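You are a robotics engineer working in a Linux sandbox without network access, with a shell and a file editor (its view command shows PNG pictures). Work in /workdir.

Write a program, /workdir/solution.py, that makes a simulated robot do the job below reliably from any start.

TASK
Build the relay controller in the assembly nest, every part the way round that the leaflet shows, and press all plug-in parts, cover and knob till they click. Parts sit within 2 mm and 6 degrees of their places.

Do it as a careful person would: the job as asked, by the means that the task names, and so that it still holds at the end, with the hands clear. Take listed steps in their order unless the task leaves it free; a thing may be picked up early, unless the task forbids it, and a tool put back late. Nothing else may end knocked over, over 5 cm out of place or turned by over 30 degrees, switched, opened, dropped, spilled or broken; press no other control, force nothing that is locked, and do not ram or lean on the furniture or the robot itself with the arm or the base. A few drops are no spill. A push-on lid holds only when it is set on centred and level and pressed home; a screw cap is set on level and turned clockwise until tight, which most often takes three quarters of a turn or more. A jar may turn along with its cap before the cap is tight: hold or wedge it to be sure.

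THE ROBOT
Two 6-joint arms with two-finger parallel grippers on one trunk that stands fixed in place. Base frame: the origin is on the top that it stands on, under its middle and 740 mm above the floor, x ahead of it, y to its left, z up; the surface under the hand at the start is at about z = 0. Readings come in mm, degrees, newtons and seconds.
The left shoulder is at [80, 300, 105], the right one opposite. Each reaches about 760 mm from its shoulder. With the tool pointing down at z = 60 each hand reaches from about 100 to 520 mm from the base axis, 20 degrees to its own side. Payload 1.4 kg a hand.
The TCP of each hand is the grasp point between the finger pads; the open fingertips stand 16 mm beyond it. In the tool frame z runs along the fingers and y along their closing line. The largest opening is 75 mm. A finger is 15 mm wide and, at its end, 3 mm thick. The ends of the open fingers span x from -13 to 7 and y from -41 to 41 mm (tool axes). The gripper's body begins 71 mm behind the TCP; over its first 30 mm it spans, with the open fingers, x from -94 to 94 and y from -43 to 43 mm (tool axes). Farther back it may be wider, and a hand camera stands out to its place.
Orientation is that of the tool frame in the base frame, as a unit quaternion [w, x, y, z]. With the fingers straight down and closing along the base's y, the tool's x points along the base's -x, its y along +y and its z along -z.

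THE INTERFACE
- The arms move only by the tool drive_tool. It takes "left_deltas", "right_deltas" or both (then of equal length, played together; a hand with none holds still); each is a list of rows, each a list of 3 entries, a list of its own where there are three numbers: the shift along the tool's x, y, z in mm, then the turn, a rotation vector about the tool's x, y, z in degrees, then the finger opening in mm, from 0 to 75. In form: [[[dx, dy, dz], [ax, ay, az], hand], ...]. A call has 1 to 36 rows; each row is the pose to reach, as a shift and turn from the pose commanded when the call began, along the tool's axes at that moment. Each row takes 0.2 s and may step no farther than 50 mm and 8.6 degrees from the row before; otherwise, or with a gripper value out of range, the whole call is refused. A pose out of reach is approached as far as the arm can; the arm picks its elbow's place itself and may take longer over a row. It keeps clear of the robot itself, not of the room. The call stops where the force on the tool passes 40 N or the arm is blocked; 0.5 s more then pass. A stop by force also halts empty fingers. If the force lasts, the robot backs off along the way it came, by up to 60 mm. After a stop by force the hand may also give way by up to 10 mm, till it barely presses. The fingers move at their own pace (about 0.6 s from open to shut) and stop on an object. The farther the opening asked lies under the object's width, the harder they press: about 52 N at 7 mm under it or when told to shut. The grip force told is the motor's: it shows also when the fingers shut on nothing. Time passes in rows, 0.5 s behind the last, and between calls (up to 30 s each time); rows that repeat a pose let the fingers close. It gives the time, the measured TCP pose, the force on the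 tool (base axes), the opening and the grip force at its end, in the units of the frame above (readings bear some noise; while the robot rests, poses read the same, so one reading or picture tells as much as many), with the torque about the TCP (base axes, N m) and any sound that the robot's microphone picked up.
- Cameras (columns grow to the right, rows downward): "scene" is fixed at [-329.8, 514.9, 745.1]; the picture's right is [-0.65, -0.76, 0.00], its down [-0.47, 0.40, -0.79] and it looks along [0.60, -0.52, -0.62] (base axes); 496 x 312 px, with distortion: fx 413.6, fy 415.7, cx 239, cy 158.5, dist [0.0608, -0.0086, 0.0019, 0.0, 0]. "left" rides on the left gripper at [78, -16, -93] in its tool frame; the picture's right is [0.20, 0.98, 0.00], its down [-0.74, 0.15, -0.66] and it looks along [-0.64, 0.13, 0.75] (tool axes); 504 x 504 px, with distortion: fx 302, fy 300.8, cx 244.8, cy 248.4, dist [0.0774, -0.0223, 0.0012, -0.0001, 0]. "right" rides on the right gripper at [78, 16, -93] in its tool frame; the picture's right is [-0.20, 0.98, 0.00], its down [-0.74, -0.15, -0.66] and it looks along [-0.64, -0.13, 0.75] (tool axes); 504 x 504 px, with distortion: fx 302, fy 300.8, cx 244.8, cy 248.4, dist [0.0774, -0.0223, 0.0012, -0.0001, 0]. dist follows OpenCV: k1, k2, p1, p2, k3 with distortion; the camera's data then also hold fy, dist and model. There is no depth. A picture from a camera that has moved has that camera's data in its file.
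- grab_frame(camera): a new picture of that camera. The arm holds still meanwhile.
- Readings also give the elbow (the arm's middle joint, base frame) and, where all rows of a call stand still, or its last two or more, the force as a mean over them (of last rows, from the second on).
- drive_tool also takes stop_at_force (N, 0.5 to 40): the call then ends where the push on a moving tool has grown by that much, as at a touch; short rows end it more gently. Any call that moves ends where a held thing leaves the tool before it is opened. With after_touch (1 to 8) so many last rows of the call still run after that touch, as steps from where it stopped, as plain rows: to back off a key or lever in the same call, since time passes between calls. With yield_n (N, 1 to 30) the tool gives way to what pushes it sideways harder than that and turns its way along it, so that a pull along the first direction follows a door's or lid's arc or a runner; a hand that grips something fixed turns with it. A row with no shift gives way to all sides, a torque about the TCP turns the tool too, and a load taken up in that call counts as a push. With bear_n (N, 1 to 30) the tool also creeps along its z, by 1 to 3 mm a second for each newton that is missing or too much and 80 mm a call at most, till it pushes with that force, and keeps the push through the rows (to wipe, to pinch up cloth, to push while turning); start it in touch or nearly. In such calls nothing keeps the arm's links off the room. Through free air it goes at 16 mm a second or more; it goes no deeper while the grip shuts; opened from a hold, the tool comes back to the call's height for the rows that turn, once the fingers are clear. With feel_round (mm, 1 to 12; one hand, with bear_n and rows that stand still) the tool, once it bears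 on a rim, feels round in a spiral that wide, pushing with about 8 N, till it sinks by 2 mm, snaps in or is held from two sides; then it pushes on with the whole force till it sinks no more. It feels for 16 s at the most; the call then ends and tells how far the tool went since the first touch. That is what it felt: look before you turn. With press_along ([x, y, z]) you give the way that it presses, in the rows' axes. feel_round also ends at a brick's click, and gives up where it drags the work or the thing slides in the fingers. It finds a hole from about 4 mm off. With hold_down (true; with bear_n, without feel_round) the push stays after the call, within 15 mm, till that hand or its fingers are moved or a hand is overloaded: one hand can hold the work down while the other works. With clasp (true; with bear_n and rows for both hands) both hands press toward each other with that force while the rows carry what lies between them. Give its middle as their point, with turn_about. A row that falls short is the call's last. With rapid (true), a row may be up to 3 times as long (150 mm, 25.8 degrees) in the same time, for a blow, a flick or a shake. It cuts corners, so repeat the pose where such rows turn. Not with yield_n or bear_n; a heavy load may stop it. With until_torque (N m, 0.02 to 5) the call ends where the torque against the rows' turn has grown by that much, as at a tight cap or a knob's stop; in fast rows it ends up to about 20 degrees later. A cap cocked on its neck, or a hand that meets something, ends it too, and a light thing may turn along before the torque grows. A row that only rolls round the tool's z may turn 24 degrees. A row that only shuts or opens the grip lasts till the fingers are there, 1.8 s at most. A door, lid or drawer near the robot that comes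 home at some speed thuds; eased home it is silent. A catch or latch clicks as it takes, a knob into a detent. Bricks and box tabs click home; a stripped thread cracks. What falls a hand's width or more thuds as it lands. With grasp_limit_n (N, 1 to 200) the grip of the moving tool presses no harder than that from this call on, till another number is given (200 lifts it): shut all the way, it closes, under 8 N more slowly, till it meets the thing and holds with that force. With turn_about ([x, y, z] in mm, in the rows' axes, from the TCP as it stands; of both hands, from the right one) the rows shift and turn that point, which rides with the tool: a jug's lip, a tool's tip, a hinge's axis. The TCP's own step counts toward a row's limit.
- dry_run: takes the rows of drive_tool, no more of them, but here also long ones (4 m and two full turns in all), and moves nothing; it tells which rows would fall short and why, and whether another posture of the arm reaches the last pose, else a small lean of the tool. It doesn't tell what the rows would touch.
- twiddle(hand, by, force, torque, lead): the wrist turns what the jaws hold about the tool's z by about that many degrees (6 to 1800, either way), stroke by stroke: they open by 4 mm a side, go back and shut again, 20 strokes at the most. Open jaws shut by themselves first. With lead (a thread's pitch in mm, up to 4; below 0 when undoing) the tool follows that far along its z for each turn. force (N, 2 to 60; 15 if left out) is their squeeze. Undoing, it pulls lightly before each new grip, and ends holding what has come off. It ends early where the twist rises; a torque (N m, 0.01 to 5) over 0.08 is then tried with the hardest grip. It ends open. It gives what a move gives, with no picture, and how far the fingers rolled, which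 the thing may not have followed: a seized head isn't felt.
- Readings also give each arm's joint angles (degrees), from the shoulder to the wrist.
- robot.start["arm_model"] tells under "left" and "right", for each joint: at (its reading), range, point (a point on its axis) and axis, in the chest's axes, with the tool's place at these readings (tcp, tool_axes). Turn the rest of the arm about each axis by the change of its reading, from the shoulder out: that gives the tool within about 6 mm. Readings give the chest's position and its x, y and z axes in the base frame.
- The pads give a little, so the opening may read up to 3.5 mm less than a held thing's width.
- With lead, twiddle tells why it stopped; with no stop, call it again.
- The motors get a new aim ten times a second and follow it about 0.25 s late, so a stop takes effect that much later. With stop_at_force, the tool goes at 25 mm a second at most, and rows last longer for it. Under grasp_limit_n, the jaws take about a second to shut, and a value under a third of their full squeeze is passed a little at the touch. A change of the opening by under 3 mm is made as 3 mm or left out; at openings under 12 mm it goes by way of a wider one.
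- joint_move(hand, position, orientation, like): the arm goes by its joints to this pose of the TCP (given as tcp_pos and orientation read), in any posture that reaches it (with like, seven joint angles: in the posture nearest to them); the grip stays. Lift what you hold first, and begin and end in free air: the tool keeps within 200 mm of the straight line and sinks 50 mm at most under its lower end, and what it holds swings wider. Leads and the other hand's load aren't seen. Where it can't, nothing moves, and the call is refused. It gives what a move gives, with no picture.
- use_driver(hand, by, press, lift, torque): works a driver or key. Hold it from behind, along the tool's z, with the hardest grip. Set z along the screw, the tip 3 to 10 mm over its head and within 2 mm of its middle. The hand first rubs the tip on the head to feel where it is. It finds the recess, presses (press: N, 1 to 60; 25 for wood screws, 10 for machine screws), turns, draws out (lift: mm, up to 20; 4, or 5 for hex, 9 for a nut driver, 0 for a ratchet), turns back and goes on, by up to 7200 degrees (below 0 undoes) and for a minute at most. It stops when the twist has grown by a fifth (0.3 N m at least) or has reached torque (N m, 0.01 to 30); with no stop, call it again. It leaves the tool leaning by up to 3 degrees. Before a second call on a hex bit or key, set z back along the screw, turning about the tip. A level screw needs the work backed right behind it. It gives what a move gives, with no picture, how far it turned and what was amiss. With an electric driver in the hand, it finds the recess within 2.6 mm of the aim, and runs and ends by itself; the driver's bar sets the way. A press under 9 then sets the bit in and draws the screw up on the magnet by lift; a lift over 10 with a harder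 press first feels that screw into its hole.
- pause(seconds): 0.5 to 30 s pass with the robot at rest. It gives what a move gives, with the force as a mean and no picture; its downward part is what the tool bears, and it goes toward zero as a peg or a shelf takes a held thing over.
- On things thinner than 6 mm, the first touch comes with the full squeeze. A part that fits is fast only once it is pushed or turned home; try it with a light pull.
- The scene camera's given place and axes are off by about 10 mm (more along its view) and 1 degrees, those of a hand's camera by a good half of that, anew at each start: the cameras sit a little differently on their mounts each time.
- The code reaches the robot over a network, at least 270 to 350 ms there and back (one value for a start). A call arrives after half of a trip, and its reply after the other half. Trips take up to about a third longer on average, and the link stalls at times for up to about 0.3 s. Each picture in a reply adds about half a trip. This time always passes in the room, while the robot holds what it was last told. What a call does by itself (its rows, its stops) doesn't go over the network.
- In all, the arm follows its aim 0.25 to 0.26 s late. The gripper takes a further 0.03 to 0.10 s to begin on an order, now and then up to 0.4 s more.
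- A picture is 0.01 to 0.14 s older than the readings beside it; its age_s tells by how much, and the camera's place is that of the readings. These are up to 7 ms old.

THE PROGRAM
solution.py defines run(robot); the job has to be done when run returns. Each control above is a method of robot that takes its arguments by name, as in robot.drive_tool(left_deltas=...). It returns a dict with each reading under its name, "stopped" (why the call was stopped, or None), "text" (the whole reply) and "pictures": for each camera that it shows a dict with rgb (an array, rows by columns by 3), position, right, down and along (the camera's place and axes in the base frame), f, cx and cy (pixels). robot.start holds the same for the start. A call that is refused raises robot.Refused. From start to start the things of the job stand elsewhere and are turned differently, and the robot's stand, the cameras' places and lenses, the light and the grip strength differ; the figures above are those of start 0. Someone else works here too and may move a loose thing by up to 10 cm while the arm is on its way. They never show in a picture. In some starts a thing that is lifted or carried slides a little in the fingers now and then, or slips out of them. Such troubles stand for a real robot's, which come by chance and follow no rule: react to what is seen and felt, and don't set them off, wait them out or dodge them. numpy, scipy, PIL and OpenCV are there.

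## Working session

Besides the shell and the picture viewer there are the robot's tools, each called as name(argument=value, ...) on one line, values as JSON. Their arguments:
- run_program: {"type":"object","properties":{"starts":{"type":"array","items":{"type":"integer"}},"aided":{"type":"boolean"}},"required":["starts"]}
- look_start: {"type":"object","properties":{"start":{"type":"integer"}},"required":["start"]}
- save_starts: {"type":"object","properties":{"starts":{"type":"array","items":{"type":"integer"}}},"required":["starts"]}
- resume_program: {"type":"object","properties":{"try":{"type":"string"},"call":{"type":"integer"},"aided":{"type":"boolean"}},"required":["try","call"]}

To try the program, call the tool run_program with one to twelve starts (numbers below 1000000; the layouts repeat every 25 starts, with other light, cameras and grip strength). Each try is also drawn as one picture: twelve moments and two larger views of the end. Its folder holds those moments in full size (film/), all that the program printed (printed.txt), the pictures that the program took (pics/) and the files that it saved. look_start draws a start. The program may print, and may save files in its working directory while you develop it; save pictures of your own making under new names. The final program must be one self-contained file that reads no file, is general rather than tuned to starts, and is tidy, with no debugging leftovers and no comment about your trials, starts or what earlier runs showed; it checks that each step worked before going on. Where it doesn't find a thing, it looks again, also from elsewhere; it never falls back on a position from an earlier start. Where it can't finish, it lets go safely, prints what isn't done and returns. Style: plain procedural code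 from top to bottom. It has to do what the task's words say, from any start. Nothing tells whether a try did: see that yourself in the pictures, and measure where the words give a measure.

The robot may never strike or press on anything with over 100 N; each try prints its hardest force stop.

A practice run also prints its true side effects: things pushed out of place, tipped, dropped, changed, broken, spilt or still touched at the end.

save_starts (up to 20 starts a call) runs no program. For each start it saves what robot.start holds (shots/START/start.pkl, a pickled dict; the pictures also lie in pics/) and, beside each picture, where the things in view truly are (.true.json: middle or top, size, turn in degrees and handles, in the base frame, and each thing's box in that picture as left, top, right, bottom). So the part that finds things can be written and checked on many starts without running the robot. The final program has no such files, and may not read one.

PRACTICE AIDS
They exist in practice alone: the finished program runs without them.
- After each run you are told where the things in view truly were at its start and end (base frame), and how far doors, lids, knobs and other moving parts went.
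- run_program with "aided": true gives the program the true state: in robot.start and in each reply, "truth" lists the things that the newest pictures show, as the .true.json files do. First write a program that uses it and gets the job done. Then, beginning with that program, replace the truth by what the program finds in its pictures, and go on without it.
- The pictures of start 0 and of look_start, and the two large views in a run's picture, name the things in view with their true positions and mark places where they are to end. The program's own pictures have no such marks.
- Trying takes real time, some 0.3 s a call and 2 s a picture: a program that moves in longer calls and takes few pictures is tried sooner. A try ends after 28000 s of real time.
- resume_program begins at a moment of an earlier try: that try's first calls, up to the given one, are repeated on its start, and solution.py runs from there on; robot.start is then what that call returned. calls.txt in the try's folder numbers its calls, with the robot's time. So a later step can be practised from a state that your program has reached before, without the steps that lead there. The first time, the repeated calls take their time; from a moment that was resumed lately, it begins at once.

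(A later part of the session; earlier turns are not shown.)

```bash
cd /workdir; cat src/90_job.py
```

```text
# ---------------------------------------------------------------- the job

# For each part: its seat in the nest's frame; the heights above the seat at which it is lined up, the last one a little
# above where it would be stopped if it missed; and the height below which it must have found its way in.
SEATS = {"base": (shift(z=8), (18, 10.5), 5),
         "board": (shift(z=14), (19, 10.5), 5),
         "yellow relay": (shift(RELAY_XS[0], 0, 16), (16, 9), 5),
         "teal relay": (shift(RELAY_XS[1], 0, 16), (16, 9), 5),
         "second yellow relay": (shift(RELAY_XS[2], 0, 16), (16, 9), 5),
         "fuse": (shift(FUSE_X, 0, 16.3), (16, 9), 4.8),
         "display": (shift(48, 0, 29.5), (17, 9.5), 5.3),
         "cover": (shift(z=16.7), (58, 22, 14), 5),
         "knob": (shift(48, -12, 56), (17, 10), 5.5),
         "orange plug": (shift(88, 0, 23.8), (18, 11), 6.7),
         "green plug": (shift(-88, 0, 23.8) @ yawed(180), (18, 11), 6.7)}
LAID_IN = ("base", "board")
ATTEMPTS = 10
PECKS = 10
SPOTS = np.mgrid[-10:11, -10:11].reshape(2, -1).T * 0.35


def is_built(name):
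    return name in NOW["things"] and NOW["things"][name]["built"]


def seat_of(name):
    """Where a part belongs, going by the part that takes it if that is built in."""
    holder = "base" if name in ("base", "board", "cover") else "board"
    if name == holder or not is_built(holder):
        return NOW["things"]["nest"]["pose"] @ SEATS[name][0]
    return NOW["things"][holder]["pose"] @ inverse(SEATS[holder][0]) @ SEATS[name][0]


def register(name, pictures):
    """Fits the assembly and the held part to some pictures at once; gives what each picture showed of the held part.

    Unknown are five twists about the named part's seat: of each arm, of the housing in the nest, of the board in the
    housing, and of the part in the fingers.
    """
    things, seat, holder = NOW["things"], twist(untwist(seat_of(name))), next(iter(NOW["held"]), None)
    housing = [part for part in ("base", "cover") if is_built(part)]
    bodies = [(["nest"], (0, 0, 0, 0, 0), (0.3, 0.7, 0.1)), (housing, (0, 0, 1, 0, 0), (0.3, 0.7, 0.1)),
              ([part for part in PARTS if is_built(part) and part not in housing], (0, 0, 1, 1, 0), (0.2, 0.7, 0.1)),
              ([name] * bool(holder), (holder == "left", holder == "right", 0, 0, 1), (0.2, 1.2 if name in LARGE else 2.5, 0.2))]
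    bodies = [(names, np.array(signs), play, joined([(SHAPES[kind_of(each)], inverse(things[names[0]]["pose"]) @ things[each]["pose"])
                                                     for each in names])) for names, signs, play in bodies if names]
    unsure = [min(1, 0.15 + 0.5 * (hand == holder) + stride(NOW["joints"][hand], NOW["registered"].get(hand, 0)) / 100) for hand in SIDE]
    pads = adjoint(inverse(seat) @ tool_pose(holder or "left") @ shift(z=10))
    state, offsets = np.zeros(30), {}
    for width in (7, 4, 2.5, 1.4, 0.8):
        slide = np.diag(variances([0.4, 0.4, 0.02, 0.02, 0.02, 0.12])) * (1 if width < 3 else 0.02)
        doubts = block_diag(*[np.diag(variances([2.5, 2.5, 2, 0.5, 0.5, 0.6])) * share ** 2 for share in unsure], slide, slide,
                            pads @ np.diag(variances([2, 1, 2, 1, 1.5, 1])) @ pads.T)
        follow_hands()
        terms = []
        for picture, (names, signs, play, shape) in itertools.product(pictures, bodies):
            view, before = (picture["hand"], names[0]), offsets.get((picture["hand"], names[0]), np.zeros(6))
            term = edge_term(views_of(names, [picture])[0], shape, seat @ twist(before), inverse(seat) @ things[names[0]]["pose"],
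                             width, play, signs - np.eye(5)[list(SIDE).index(picture["hand"])])
            terms += [dict(term, view=view, before=before)] if term else []
        step = best_step(terms, np.linalg.inv(doubts), state, width)
        state, offsets = state + step, {term["view"]: term["offset"] for term in terms}
        for k, hand in enumerate(SIDE):
            learnt = NOW["learnt"][hand]
            learnt[STAND] = untwist(seat @ twist(step[6 * k:][:6]) @ inverse(seat) @ twist(learnt[STAND]))
        for names, signs, _, _ in bodies:
            for each in names:
                things[each]["pose"] = seat @ twist(signs @ step.reshape(5, 6)) @ inverse(seat) @ things[each]["pose"]
        if holder:
            things[name]["grip"] = inverse(tool_pose(holder)) @ things[name]["pose"]
    NOW["registered"] = {picture["hand"]: picture["joints"] for picture in pictures}
    sightings = [sighting_of(term) for term in terms]
    fixed = [s for s in sightings if not holder or s["view"][1] != name]
    say("   reg", " ".join("%s.%s %d/%d" % (s["view"][0][0], s["view"][1][:5], s["found"], s["sought"]) for s in sightings), *[np.round(v, 1) for v in state.reshape(5, 6)[:, :3]])
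    if share_found(fixed) < 0.35 or sum(s["found"] for s in fixed) < 50:
        raise Trouble(f"the seat of the {name} isn't where it was")
    return [s for s in sightings if holder and s["view"][1] == name]


def post_watch(hand, name, elsewhere=False):
    """Puts the free hand's camera where it sees a part's seat from the side, as one camera can't judge depth."""
    seat, grip = seat_of(name), NOW["held"][hand]["grip"]
    postures = [NOW["joints"][hand], joints_for(hand, seat @ inverse(grip), -2)]
    own = unit((seat @ inverse(grip) @ camera_seat(hand) - seat)[:3, 3])
    former = unit((tool_pose(OTHER[hand]) @ camera_seat(OTHER[hand]) - seat)[:3, 3]) * elsewhere
    avoid = [bulk for q in postures if q is not None for bulk in arm_bulks(hand, q)]
    shape = SHAPES[kind_of(name)]
    screens = table_of(arm_bulks(hand, postures[0])[:4] + [(SHAPES[t["kind"]]["bulk"], t["pose"]) for t in NOW["things"].values() if t["built"]]
                       + [(FLOOR, np.eye(4))])
    corners = moved(raised(seat, SEATS[name][1][-1]), shape["middle"] + 0.8 * np.array(box(*shape["half"])))

    def dislike(toward):
        lines = corners[:, None] + np.arange(3, 60, 4)[:, None] * toward
        hidden = ((screens[..., :3] @ lines.reshape(-1, 3).T + screens[..., 3:]).max(1).min(0) < 0).reshape(8, -1).any(1).mean()
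        return (500 / np.linalg.norm(np.cross(toward, own)) + 300 * abs(toward @ seat[:3, 0]) + 400 * abs(toward[2] - 0.55)
                + 900 * hidden + 3000 * max(0, toward @ former - 0.8))

    go_to_one(viewpoints([OTHER[hand]], seat[:3, 3], 190, dislike, avoid), 0)


def watch(hand, name):
    """Learns from both cameras where the held part is; gives how far the corners of its underside are from their places."""
    held_by(hand)
    pictures = [snap(hand), snap(OTHER[hand])]
    telling = 1 if name in LARGE else 2
    if least_share(register(name, pictures)[:telling]) < 0.55:
        check_held(hand, pictures[:telling])
        register(name, pictures)
    thing, seat = NOW["held"][hand], seat_of(name)
    say("   watch", np.round(untwist(inverse(seat) @ thing["pose"]) * [1, 1, 1, 57, 57, 57], 1))
    underside = SHAPES[thing["kind"]]["corners"][::2] * (name != "knob")
    return moved(inverse(seat) @ thing["pose"], underside) - underside


def ways_to_hold(thing):
    return [way_held(hand) for hand in NOW["held"]] or ways_to_take(thing, thing["pose"])


def put_aside(thing):
    """Lays a part on a free place, from which it can be built in; if the fingers can't get round it, drags it a little."""
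    name, ways = thing["name"], ways_to_hold(thing)
    move = ways and plan_move(thing, ways[:12], seat_of(name), SEATS[name][1][0])
    if ways and not move and (NOW["held"] or is_upset(thing) and thing["kind"] not in TOPPLERS):
        move = plan_release(thing, min(ways, key=lambda way: lean_of(way["tool"]) + way["cost"] / 4))
    pull = not move and not NOW["held"] and plan_drag(thing)
    say("move", name, move and (move[0]["hand"], move[0].get("cost"), move[1][:3, 3]), pull and (pull[0], lean_of(pull[1]), pull[2]))
    if pull:
        drag(thing, *pull)
    elif move:
        if not NOW["held"]:
            take(thing, move[0])
        lay_down(move[0]["hand"], move[1])
    else:
        raise Trouble(f"the {name} can't be moved")


def clear_nest():
    """Moves the parts that lie on the nest or against it."""
    nest = NOW["things"]["nest"]
    for _ in range(6):
        picture = look_at(middle_of(nest), 260)
        if picture is None:
            break
        refresh(picture)
        gather(PARTS, [picture])
        zone = table_of([(KEEP_FREE, nest["pose"])])

        def in_the_way(name):
            return leeway([(SHAPES[kind_of(name)]["bulk"], NOW["things"][name]["pose"])], zone) < 0

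        names = [name for name in PARTS[1:] if name in NOW["things"] and in_the_way(name)]
        if not names:
            return
        for name in NOW["chance"].permutation(names).tolist() if NOW["doubt"] else names:
            thing = locate(name)
            if in_the_way(name):
                put_aside(thing)
    raise Trouble("the nest can't be cleared")


def fetch(name):
    """Gets a part into a hand that can build it in, by way of the other hand or of another place if need be; gives that hand."""
    for _ in range(10):
        thing = NOW["things"][name] if NOW["held"] else locate(name)
        way, place, taking = plan_carry(thing, ways_to_hold(thing), seat_of(name), SEATS[name][1][0]) or (None, None, None)
        say("carry", name, way and (way["hand"], round(way["cost"])), taking and round(taking["cost"]))
        if way is None:
            put_aside(thing)
        elif not NOW["held"]:
            mark("plan " + name)
            take(thing, way)
        elif taking:
            pass_on(way["hand"], place, taking)
        else:
            return way["hand"]
    raise Trouble(f"the {name} can't be brought to its seat")


def likeliest_spot(missed):
    """Where beside its seat a part will most likely go in, if it didn't at some spots."""
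    def nearness(spots):
        return np.exp(-((SPOTS[:, None] - np.reshape(spots, (-1, 2))) ** 2).sum(2) / 1.3)

    odds = np.exp(-np.linalg.norm(SPOTS, axis=1) / (0.55 + NOW["doubt"] / 30)) * (1 - 0.8 * nearness(missed)).prod(1)
    return SPOTS[(nearness(SPOTS) @ odds).argmax()]


def insert(hand, name):
    """Sets the held part down on its seat, here and there till it sinks in; then presses it home and lets go of it."""
    thing, (_, heights, entered) = held_by(hand), SEATS[name]
    underside, missed, drift = SHAPES[thing["kind"]]["corners"][::2], [], np.zeros(2)

    def tool_at(*offset):
        return seat_of(name) @ shift(*offset) @ inverse(thing["grip"])

    reach(hand, tool_at(0, 0, heights[0]))
    for peck in range(PECKS):
        if peck in (0, 5):
            post_watch(hand, name, elsewhere=peck > 0)
            missed.clear()
        aim = likeliest_spot(missed) - drift
        for height in heights[-1 if peck else 0:]:
            watch(hand, name)
            settle(hand, tool_at(*aim, height), moved(thing["grip"], underside), 0.9 if height == heights[-1] else 2.5)
        say("aim", aim)
        mark("lined " + name)
        glide(hand, tool_at(*aim, -1.5), 3)
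        off = watch(hand, name)
        missed.append(off[:, :2].mean(0))
        drift += ((missed[-1] - aim).clip(-3, 3) - drift) / (peck + 2.5)
        for step, forces in enumerate([[8]] if name in LAID_IN else [[22], [28, 32]]):
            if not NOW["clicks"] and (off[:, 2].max() < entered or step == 0 and np.abs(missed[-1]).max() < 3):
                push(hand, moved(thing["grip"], np.zeros(3)), forces)
                off = off if NOW["clicks"] else watch(hand, name)
        if NOW["clicks"] or np.abs(off[:, :2]).max() < 3 and off[:, 2].max() < (3 if name in LAID_IN else entered - 1):
            say("final", name, watch(hand, name).mean(0))
            mark("final " + name)
            let_go(hand, seat_of(name))["built"] = True
            return
        glide(hand, raised(tool_pose(hand), heights[-1] + 1 - off[:, 2].max()), 4)
    glide(hand, raised(tool_pose(hand), heights[0] - heights[-1]))
    raise Trouble(f"the {name} doesn't go in")


def press_home(name):
    """Presses on a part in its seat with the shut fingertips."""
    thing = NOW["things"][name]
    touch = plan_touch(thing, top_of(thing), (0, 0, 0), (0, 12, 24))
    if touch is None:
        raise Trouble(f"the {name} can't be pressed")
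    hand, T = touch
    reach(hand, raised(T, 20), 0)
    register(name, [snap(hand)])
    settle(hand, raised(T, 8), FINGERTIPS, 1.5)
    glide(hand, T, 4)
    push(hand, FINGERTIPS[0], [22, 28, 32])
    glide(hand, raised(T, 20))


def build_in(name):
    """Gets a part into its seat; tells whether it is now built in for good. One that won't click is taken out next time."""
    if not is_built(name):
        if name == "base":
            clear_nest()
        hand = fetch(name)
        mark("held " + name)
        NOW["clicks"] = 0
        insert(hand, name)
    if name in LAID_IN:
        return True
    for _ in range(2):
        if not NOW["clicks"]:
            press_home(name)
    NOW["things"][name]["built"] = NOW["clicks"] > 0
    return NOW["clicks"] > 0


def free_hands():
    """Lays aside what is still held."""
    for hand in list(NOW["held"]):
        set_jaws(hand, 0)
        put_aside(held_by(hand))


def park():
    """Takes both hands clear of the work."""
    for hand in SIDE:
        if not go_to_one([(hand, q) for q in PARKINGS]):
            glide(hand, raised(tool_pose(hand), 30))
            raise NoWay(f"there is no clear way for the {hand} arm")


def assemble(name):
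    """Builds one part in, again and again if need be, and less and less in the same way; tells whether it worked."""
    for attempt in range(ATTEMPTS):
        try:
            NOW["doubt"] = min(12 * attempt, 40)
            calibrate()
            free_hands()
            if attempt % 3 == 2:
                park()
            if build_in(name):
                mark("built " + name)
                return True
        except (Trouble, NOW["robot"].Refused) as trouble:
            say("TROUBLE", trouble)
            mark("trouble " + name)
    return False


def sits_in_nest():
    """Looks whether the finished controller still sits down between the nest's stops."""
    nest, cover = NOW["things"]["nest"], NOW["things"]["cover"]
    try:
        picture = look_at(middle_of(cover), 250, lambda toward: 300 * abs(toward[2] - 0.75))
        say("sits", picture and apart(sight(nest, picture) @ SEATS["cover"][0], sight(cover, picture)))
        return picture is not None and apart(sight(nest, picture) @ SEATS["cover"][0], sight(cover, picture))[0] < 5
    except (Trouble, NOW["robot"].Refused):
        return False


def withdraw():
    """Lets go of what is still held, if need be right where it is, and parks the arms."""
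    for attempt in range(6):
        try:
            for hand, thing in list(NOW["held"].items()) if attempt > 2 else []:
                T = sunk(thing, tool_pose(hand) @ thing["grip"])
                if attempt == 3:
                    glide(hand, T @ inverse(thing["grip"]))
                let_go(hand, T)
            free_hands()
            return park()
        except (Trouble, NOW["robot"].Refused) as trouble:
            print(f"Withdrawing: {trouble}")


def run(robot):
    begin(robot)
    left = list(PARTS)
    if survey():
        while left and assemble(left[0]):
            left.pop(0)
    if left:
        print("Not built in: " + ", ".join(left))
    elif sits_in_nest():
        print("The relay controller is built.")
    else:
        print("All parts are built in, but the controller isn't seen to sit down in the nest.")
    withdraw()
```

```bash
cd /workdir; cat src/10_geometry.py src/20_arms.py src/60_motion.py
```

```text
"""Builds the relay controller in the assembly nest.

Lengths are in mm and angles in radians unless degrees are named. A pose is a 4 x 4 matrix.
The world frame is the robot's base frame, levelled so that the mat lies at z = 0.
"""
import itertools

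import cv2
import numpy as np
from scipy.linalg import block_diag
from scipy.spatial import ConvexHull
from scipy.spatial.transform import Rotation


# ---------------------------------------------------------------- poses

def pose(rotation=None, place=(0, 0, 0)):
    T = np.eye(4)
    if rotation is not None:
        T[:3, :3] = rotation
    T[:3, 3] = place
    return T


def shift(x=0, y=0, z=0):
    return pose(None, (x, y, z))


def twist(step):
    """The pose of a shift (first three numbers) and a rotation vector (last three)."""
    return pose(Rotation.from_rotvec(step[3:]).as_matrix(), step[:3])


def untwist(T):
    return np.concatenate([T[:3, 3], Rotation.from_matrix(T[:3, :3]).as_rotvec()])


def hinge(axis, angle, place=(0, 0, 0)):
    """A turn about coordinate axis 0, 1 or 2."""
    T = pose(None, place)
    i, j = (axis + 1) % 3, (axis + 2) % 3
    T[i, i] = T[j, j] = np.cos(angle)
    T[j, i] = np.sin(angle)
    T[i, j] = -T[j, i]
    return T


def pitched(degrees):
    return hinge(1, np.radians(degrees))


def yawed(degrees):
    return hinge(2, np.radians(degrees))


def inverse(T):
    return pose(T[:3, :3].T, -T[:3, :3].T @ T[:3, 3])


def adjoint(T):
    """The matrix that turns a small twist in the frame T into the same twist in T's parent frame."""
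    matrix = np.kron(np.eye(2), T[:3, :3])
    matrix[:3, 3:] = np.cross(T[:3, 3], T[:3, :3].T).T
    return matrix


def variances(spread):
    """Three spreads in mm and three in degrees, squared."""
    return np.concatenate([spread[:3], np.radians(spread[3:])]) ** 2.0


def moved(T, points):
    return points @ T[:3, :3].T + T[:3, 3]


def raised(T, height):
    return shift(z=height) @ T


def apart(A, B):
    """Distance in mm and angle in degrees between two poses."""
    step = untwist(inverse(A) @ B)
    return np.linalg.norm(step[:3]), np.degrees(np.linalg.norm(step[3:]))


def unit(vectors):
    return vectors / np.maximum(np.linalg.norm(vectors, axis=-1, keepdims=True), 1e-9)


def nearest_rotation(matrix):
    u, _, vt = np.linalg.svd(matrix)
    return u @ vt
# ---------------------------------------------------------------- the arms

SIDE = {"left": 1, "right": -1}
OTHER = {"left": "right", "right": "left"}
LOWEST = np.radians([-148, -88, 2, -88, 2, -118])
HIGHEST = np.radians([173, 118, 175, 88, 178, 118])
JOINT_AXES = [2, 1, 1, 1, 0, 2]
SHOULDER, UPPER_ARM, FOREARM, WRIST, HAND = 20, 264, (-60, 0, 245), 74, (44, 0, 166.3)
LINK_MASSES = [(1, (0, 0, 132), 1.4), (2, (-30, 0, 122), 1.0), (3, (0, 0, 37), 0.45),
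               (5, (0, 0, 16), 0.4), (5, (9, 0, 86), 0.8)]
MOUNT = {hand: pose(nearest_rotation(np.array([[0.2027 * s, -0.7387, -0.6428], [0.9792, 0.1529 * s, 0.1330 * s],
                                               [0, -0.6564, 0.7544]])), (77.5, -16 * s, -92.8))
         for hand, s in SIDE.items()}
SAG = np.radians([0, 0.035, 0.1, 0.33, 0.66, 0.07])

# What is learnt about each arm: its stand's pose, joint offsets, sag per N m and the camera's seat.
STAND, OFFSETS, GIVE, SEAT = slice(0, 6), slice(6, 12), slice(12, 18), slice(18, 24)

# Everything that the program knows at the moment; filled in by begin().
NOW = {}


def joint_signs(hand):
    return np.array([-SIDE[hand], 1, 1, 1, -SIDE[hand], -SIDE[hand]])


def chain(hand, q):
    """The frames of the six joints and of the tool, for an arm that is exactly as read."""
    angles = joint_signs(hand) * (q - [0, 0, 0, 0, np.pi / 2, 0])
    places = [(60, 300 * SIDE[hand], 105), (SHOULDER, 0, 0), (0, 0, UPPER_ARM), FOREARM, (0, 0, WRIST), (0, 0, 0)]
    frames = [np.eye(4)]
    for axis, angle, place in zip(JOINT_AXES, angles, places):
        frames.append(frames[-1] @ hinge(axis, angle, place))
    return np.array(frames[1:] + [frames[-1] @ shift(*HAND)])


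def unchain(hand, T, slack=0.0):
    """The joint angles of chain() for a tool pose, or None if it is too far off."""
    wrist = T[:3, 3] - T[:3, :3] @ HAND - (60, 300 * SIDE[hand], 105)
    heading = np.arctan2(wrist[1], wrist[0])
    R = hinge(2, -heading)[:3, :3] @ T[:3, :3]
    pitch = np.arctan2(R[0, 2], R[2, 2])
    out = np.hypot(wrist[0], wrist[1]) - SHOULDER - WRIST * np.sin(pitch)
    up = wrist[2] - WRIST * np.cos(pitch)
    forearm = np.hypot(FOREARM[0], FOREARM[2])
    cosine = (out ** 2 + up ** 2 - UPPER_ARM ** 2 - forearm ** 2) / (2 * UPPER_ARM * forearm)
    if abs(cosine) > 1 + slack:
        return None
    bend = np.arccos(np.clip(cosine, -1, 1))
    lean = np.arctan2(out, up) - np.arctan2(forearm * np.sin(bend), UPPER_ARM + forearm * np.cos(bend))
    elbow = bend - np.arctan2(FOREARM[0], FOREARM[2])
    nod = (pitch - lean - elbow + np.pi) % (2 * np.pi) - np.pi
    angles = [heading, lean, elbow, nod, np.arcsin(np.clip(-R[1, 2], -1, 1)), np.arctan2(R[1, 0], R[1, 1])]
    return joint_signs(hand) * angles + [0, 0, 0, 0, np.pi / 2, 0]


def joint_axes(hand, frames):
    return frames[np.arange(6), :3, JOINT_AXES] * joint_signs(hand)[:, None]


def gravity_torques(hand, q):
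    """N m on each joint from the arm's own weight."""
    frames = chain(hand, q)
    axes = joint_axes(hand, frames)
    torques = np.zeros(6)
    for link, centre, mass in LINK_MASSES:
        lever = (frames[link, :3, :3] @ centre + frames[link, :3, 3] - frames[:6, :3, 3])[:link + 1]
        torques[:link + 1] += 0.00981 * mass * (axes[:link + 1, 1] * lever[:, 0] - axes[:link + 1, 0] * lever[:, 1])
    return torques


def reading_error(hand, q):
    learnt = NOW["learnt"][hand]
    return learnt[OFFSETS] + learnt[GIVE] * gravity_torques(hand, q)


def true_chain(hand, q):
    """Where the joints and the tool are in the world when the joints read q."""
    return twist(NOW["learnt"][hand][STAND]) @ chain(hand, q + reading_error(hand, q))


def tool_pose(hand, q=None):
    return true_chain(hand, NOW["joints"][hand] if q is None else q)[-1]


def camera_seat(hand):
    return MOUNT[hand] @ twist(NOW["learnt"][hand][SEAT])


def wrist_radius(q):
    """How far the wrist is ahead of the shoulder's upright axis; the robot can't follow a path across that axis."""
    upper, fore, last = np.cumsum(q[1:4])
    return SHOULDER + UPPER_ARM * np.sin(upper) + FOREARM[0] * np.cos(fore) + FOREARM[2] * np.sin(fore) + WRIST * np.sin(last)


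def distance_from_shoulder(point, hands=tuple(SIDE)):
    return min(np.hypot(point[0] - 80, point[1] - 300 * SIDE[hand]) for hand in hands)


def spare(q):
    """Degrees left to the nearest joint limit, to an elbow so straight that the arm sways, or to the shoulder's axis."""
    return np.degrees(min((q - LOWEST).min(), (HIGHEST - q).min(), q[2] - np.radians(40), (wrist_radius(q) - 55) / 200))


def joints_for(hand, T, margin=2.0):
    """The joint readings at which the tool truly has pose T, or None if that is out of reach."""
    true = unchain(hand, inverse(twist(NOW["learnt"][hand][STAND])) @ T)
    if true is None or spare(true) < margin - 8:
        return None
    q = true - reading_error(hand, true - reading_error(hand, true))
    return q if spare(q) >= margin else None


def read_pose(reply, hand):
    w, x, y, z = reply[hand + "_orientation"]
    return pose(Rotation.from_quat([x, y, z, w]).as_matrix(), reply[hand + "_tcp_pos"])


def note(reply):
    NOW["reply"] = reply
    NOW["clicks"] += any(sound in str(reply.get("heard")) for sound in ("snap", "click"))
    say("      heard", reply["heard"]) if "heard" in reply else None
    for hand in SIDE:
        NOW["joints"][hand] = unchain(hand, read_pose(reply, hand), slack=1)
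        NOW["gap"][hand] = reply[hand + "_finger_gap"]
    return reply


def in_between(hand, path):
    """The joint path cut up into steps that drive_tool takes as rows, slower near both ends."""
    fine = [a + (b - a) * f for a, b in zip(path, path[1:]) for f in np.arange(1, 41) / 40]
    fine = np.array([path[0]] + fine)
    tools = [chain(hand, q)[-1] for q in fine]
    lengths = [max(mm / 44, degrees / 7.8, 1e-6) for mm, degrees in map(apart, tools, tools[1:])]
    way = np.concatenate([[0], np.cumsum(lengths)])
    steps = np.minimum(1.0, np.minimum(np.arange(1, 999) * 0.4, 1))
    count = next(n for n in range(1, 999) if np.minimum(steps[:n], steps[:n][::-1]).sum() >= way[-1])
    marks = np.cumsum(np.minimum(steps[:count], steps[:count][::-1]))
    return list(np.stack([np.interp(marks / marks[-1] * way[-1], way, joint) for joint in fine.T], 1))


def send(rows, opening=None, **options):
    """Commands rows of joint angles for one or both hands; tells why the motion was cut short, if it was."""
    for hand, path in rows.items():
        mm, degrees = apart(chain(hand, NOW["command"][hand])[-1], chain(hand, path[0])[-1])
        rows[hand] = [*np.linspace(NOW["command"][hand], path[0], int(max(mm / 45, degrees / 8)) + 2)[1:], *path[1:]]
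    count = max(map(len, rows.values()))
    for first in range(0, count, 36):
        arguments, ends = {}, {}
        for hand, path in rows.items():
            if opening is not None:
                NOW["opening"][hand] = opening
            back = inverse(chain(hand, NOW["command"][hand])[-1])
            part = [path[min(i, len(path) - 1)] for i in range(first, min(first + 36, count))]
            steps = [untwist(back @ chain(hand, q)[-1]) for q in part]
            arguments[hand + "_deltas"] = [[s[:3].tolist(), np.degrees(s[3:]).tolist(), float(NOW["opening"][hand])]
                                           for s in steps]
            ends[hand] = part[-1]
        stopped = note(NOW["robot"].drive_tool(**arguments, **options))["stopped"]
        if stopped:
            say("      stopped:", stopped)
            for hand in rows:
                restate(hand)
            return stopped
        NOW["command"].update(ends)
    return None


def restate(hand):
    """Commands the pose that the hand is read at, so that the robot and the program agree on the command."""
    reply = NOW["reply"]
    NOW["command"][hand], NOW["trim"][hand] = NOW["joints"][hand], np.zeros(6)
    try:
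        note(NOW["robot"].joint_move(hand=hand, position=reply[hand + "_tcp_pos"], orientation=reply[hand + "_orientation"],
                                     like=reply[hand + "_joint angles"]))
    except NOW["robot"].Refused as refusal:
        print(f"The {hand} arm keeps its old command: {refusal}")


def begin(robot):
    NOW.clear()
    NOW.update(robot=robot, joints={}, gap={}, opening={}, things={}, held={}, registered={}, sightings=[], misses=[], clicks=0, doubt=0,
               chance=np.random.default_rng(0), balance={hand: np.ones(3) for hand in SIDE}, trim={hand: np.zeros(6) for hand in SIDE},
               learnt={hand: np.concatenate([np.zeros(12), SAG, np.zeros(6)]) for hand in SIDE})
    note(robot.start)
    NOW["command"] = dict(NOW["joints"])
    NOW["opening"] = {hand: min(75, round(NOW["gap"][hand])) for hand in SIDE}
# ---------------------------------------------------------------- moving

class Trouble(Exception):
    """A step went wrong, and has to be tried again."""


class NoWay(Trouble):
    """An arm can't get there without touching something."""


LEVERS = np.array([450, 420, 330, 220, 150, 110])
FRICTION = np.radians([0.18, 0.22, 0.2, 0.3, 0.25, 0.25])
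STIFFNESS = np.array([80, 80, 80, 30, 16, 15])
PARKINGS = np.radians([[turn, lean, 80 - lean, 80, 90, 0] for lean in (-28, -10) for turn in (-25, -55, -85)])


def stride(a, b):
    """About how many mm the arm sweeps between two sets of joint angles."""
    return np.linalg.norm((np.asarray(b) - a) * LEVERS, axis=-1)


def route(hand, goal, margin):
    """A path of joint angles from the hand's command to a goal that keeps some margin from everything, or None."""
    start, chance = NOW["command"][hand], NOW["chance"]
    table = np.vstack([surroundings(floor=1.6 * margin), table_of(arm_bulks(OTHER[hand], NOW["joints"][OTHER[hand]]))])
    ends = [(q, arm_leeways(hand, q, table, 60) - 1.5) for q in (start, goal)]

    def spare_room(q):
        needed = np.min([np.minimum(room + margin ** 2 / 2400 * stride(q, end), margin) for end, room in ends], 0)
        return min((arm_leeways(hand, q, table, 60) - needed).min(), wrist_radius(q) - 45)

    def clear(a, b):
        done, length = 0, stride(a, b) + 1e-6
        while done < length:
            room = spare_room(a + (b - a) * done / length)
            if room < 0:
                return False
            done += 5 + 0.8 * room
        return True

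    if clear(start, goal):
        return [start, goal]
    vias = [joints_for(hand, T) for q in (start, goal) for tool in [tool_pose(hand, q)]
            for T in (tool @ shift(z=-50), raised(tool, 45), raised(tool, 100))]
    vias += [(start + goal) / 2 - np.radians([0, lift, 0, 0, 0, 0]) for lift in (8, 20)]
    trees = [[start]], [[goal]]
    for attempt in range(100):
        via = vias[attempt] if attempt < len(vias) else (chance.dirichlet([0.6, 0.6, 0.4]) @ [start, goal, PARKINGS[0]]
                                                        + chance.normal(0, chance.uniform(0.05, 0.4), 6))
        if via is None or spare(via) < 2 or spare_room(via) < 0:
            continue
        links = [next((path for path in sorted(tree, key=lambda p: stride(p[-1], via))[:3] if clear(path[-1], via)), None) for tree in trees]
        if all(links):
            path, short = links[0] + [via] + links[1][::-1], [0]
            while short[-1] < len(path) - 1:
                short.append(next(k for k in range(len(path) - 1, 0, -1) if k == short[-1] + 1 or clear(path[short[-1]], path[k])))
            return [path[k] for k in short]
        for tree, path in zip(trees, links):
            if path:
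                tree.append(path + [via])
    return None


def travel(hand, goal, opening=None):
    """Goes through free air to some joint angles, after parking the other arm if it is in the way."""
    other = OTHER[hand]
    ends = [table_of(arm_bulks(hand, q)) for q in (NOW["joints"][hand], goal)]

    def room(q):
        return min(leeway(arm_bulks(other, q), table, 80) for table in ends)

    if other not in NOW["held"] and room(NOW["joints"][other]) < 70:
        clear = [q for q in PARKINGS if arm_leeways(other, q, surroundings()).min() > 25]
        best = max(clear + [NOW["joints"][other]], key=room)
        if room(best) > room(NOW["joints"][other]) + 10:
            drive(other, best)
    if other not in NOW["held"] and route(hand, goal, 22) is None and stride(NOW["joints"][other], PARKINGS).min() > 30:
        drive(other, PARKINGS[0])
    drive(hand, goal, opening)


def drive(hand, goal, opening=None):
    """Goes to some joint angles; goes back if the robot finds the way too near to its own body."""
    path = next(filter(None, (route(hand, goal, margin) for margin in (22, 14, 8))), None)
    if path is None:
        raise NoWay(f"there is no clear way for the {hand} arm")
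    NOW["trim"][hand] = np.zeros(6)
    rows = [row for leg in zip(path, path[1:]) for row in in_between(hand, leg)]
    stopped = send({hand: rows}, opening)
    if not stopped and stride(NOW["joints"][hand], goal) > 8:
        say("   short by", round(stride(NOW["joints"][hand], goal)))
        restate(hand)
        if stride(NOW["joints"][hand], goal) < 60:
            stopped = send({hand: in_between(hand, [NOW["joints"][hand], goal])})
    if stopped:
        raise Trouble(f"the {hand} arm was stopped on its way: {stopped}")
    if stride(NOW["joints"][hand], goal) > 14:
        restate(hand)
        send({hand: [path[0], *rows[:stride(NOW["joints"][hand], rows).argmin()]][::-1]})
        restate(hand)
        raise NoWay(f"the {hand} arm doesn't get through")


def line_rows(hand, T, step):
    """Rows that take the tool straight to T, about step mm at a time, each leading by the joints' friction."""
    first = NOW["joints"][hand]
    origin = tool_pose(hand)
    change = untwist(inverse(origin) @ T)
    count = int(max(np.linalg.norm(change[:3]) / step, np.degrees(np.linalg.norm(change[3:])) / min(6, step / 2))) + 1
    rows = [joints_for(hand, origin @ twist(change * (k + 1) / count), -0.5) for k in range(count)]
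    if any(q is None for q in rows):
        raise Trouble(f"the {hand} arm can't reach that far")
    return [q + NOW["trim"][hand] + FRICTION * np.tanh((q - first) / np.radians(0.15)) for q in rows]


def glide(hand, T, step=12, opening=None, **options):
    return send({hand: line_rows(hand, T, step)}, opening, **options)


def settle(hand, T, points, slack, axis=(0, 0, 1)):
    """Goes to a tool pose nearby, again and again till some points of the tool frame stray from an axis by less than slack."""
    for _ in range(7):
        if glide(hand, T, 9):
            raise Trouble(f"the {hand} hand was stopped")
        miss = moved(T, points) - moved(tool_pose(hand), points)
        if np.linalg.norm(miss - 0.6 * np.outer(miss @ axis, axis), axis=1).max() < slack:
            break
        NOW["trim"][hand] = (0.85 * NOW["trim"][hand] + 0.35 * (joints_for(hand, T, -1) - NOW["joints"][hand])).clip(-0.015, 0.015)
    say("   settled", _, miss.mean(0))


def bend(hand, q, point):
    """The change of the joints' command with which a point of the tool frame presses straight down with 1 N."""
    frames = true_chain(hand, q)
    torques = np.cross(joint_axes(hand, frames), moved(frames[-1], point) - frames[:6, :3, 3]) @ (0, 0, -0.001)
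    return torques * (1 / STIFFNESS + SAG)


def push(hand, point, forces):
    """Presses straight down at a point of the tool frame and lets off again, with one force after the other till it clicks."""
    start, per_newton = NOW["command"][hand], bend(hand, NOW["joints"][hand], point)
    for force in forces:
        shares = [*np.linspace(0, 1, force // 4 + 2)[1:], 1, 1, 1, 1, 1, 0.7, 0.4, 0.15]
        if send({hand: [start + share * force * per_newton for share in shares]}):
            return
        say("   push", force)
        if NOW["clicks"]:
            break
    restate(hand)


def set_jaws(hand, opening, **options):
    send({hand: [NOW["command"][hand]]}, opening, **options)
    for _ in range(3):
        before = NOW["gap"][hand]
        if abs(before - opening) < 2.5:
            break
        send({hand: [NOW["command"][hand]]})
        if abs(NOW["gap"][hand] - before) < 0.5:
            break


DOWN = pitched(180)
STANCES = [pose(Rotation.from_rotvec(np.radians(tilt) * np.array([np.cos(way), np.sin(way), 0])).as_matrix()) @ yawed(yaw) @ DOWN
           for tilt, ways in ((0, 1), (18, 6), (36, 8), (54, 8), (72, 8)) for way in np.arange(ways) * 2 * np.pi / ways
           for yaw in range(0, 360, 24)]


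AIMS = unit(np.array([(0, -0.4, 1), (-0.42, -0.35, 1), (0.42, -0.35, 1), (-0.5, 0.05, 1), (0.5, 0.05, 1)]))


def viewpoints(hands, target, distance, dislike, avoid=()):
    """Some hands with joint angles, the best first, for a clear view of a point in the free part of the picture.

    dislike gives a cost, in mm of travel, for the direction from the point to the camera.
    avoid are more (bulk, pose) to keep clear of and to look past.
    """
    options, found = [], []
    for hand, aim, stance in itertools.product(hands, AIMS, STANCES):
        camera = stance @ camera_seat(hand)
        toward = -camera[:3, :3] @ aim
        if toward[2] > 0.35:
            cost = dislike(toward) + 200 * abs(aim[0])
            options += [(cost + 600 * abs(far - 1), hand, stance, target + toward * distance * far - camera[:3, 3])
                        for far in (0.85, 1, 1.2, 1.5, 1.9)]
    tall = [(SHAPES[t["kind"]]["bulk"], t["pose"]) for t in NOW["things"].values() if SHAPES[t["kind"]]["corners"][-1, 2] > 36]
    table = np.vstack([surroundings(), table_of([(FIXTURES, np.eye(4)), *avoid])])
    blockers = table_of([(bulk, T) for bulk, T in [(FIXTURES, np.eye(4)), *avoid, *tall]
                         if bulk["padding"] or np.linalg.norm((T @ bulk["middle"])[:3] - target) > 90])
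    for cost, hand, stance, place in sorted(options, key=lambda option: option[0]):
        T = pose(stance[:3, :3], place)
        q = joints_for(hand, T, 4) if place[2] > 35 else None
        if q is not None:
            eye = (T @ camera_seat(hand))[:, 3]
            sight = np.linspace(np.append(target + 50 * unit(eye[:3] - target), 1), eye, 30)
            if (blockers @ sight.T).max(1).min() > 5 and arm_leeways(hand, q, np.vstack([table, PILLARS[OTHER[hand]]["planes"]])).min() > 22:
                found.append((cost + 0.45 * stride(q, NOW["joints"][hand]), hand, q))
        if len(found) == 40 or found and cost > min(option[0] for option in found):
            break
    return [option[1:] for option in sorted(found, key=lambda option: option[0])]


def go_to_one(postures, opening=None):
    """Goes to the first of some (hand, joint angles) that there is a way to; gives that hand, or None."""
    for hand, q in postures[:1] + postures[1::4][:3]:
        try:
            travel(hand, q, opening)
            return hand
        except NoWay:
            continue
    return None


def look_at(target, distance, dislike=lambda toward: 300 * abs(toward[2] - 0.9)):
    """A picture of a place from a free hand, or None if there is nowhere to look from."""
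    hand = go_to_one(viewpoints([hand for hand in SIDE if hand not in NOW["held"]], np.array(target, float), distance, dislike))
    return hand and snap(hand)
```

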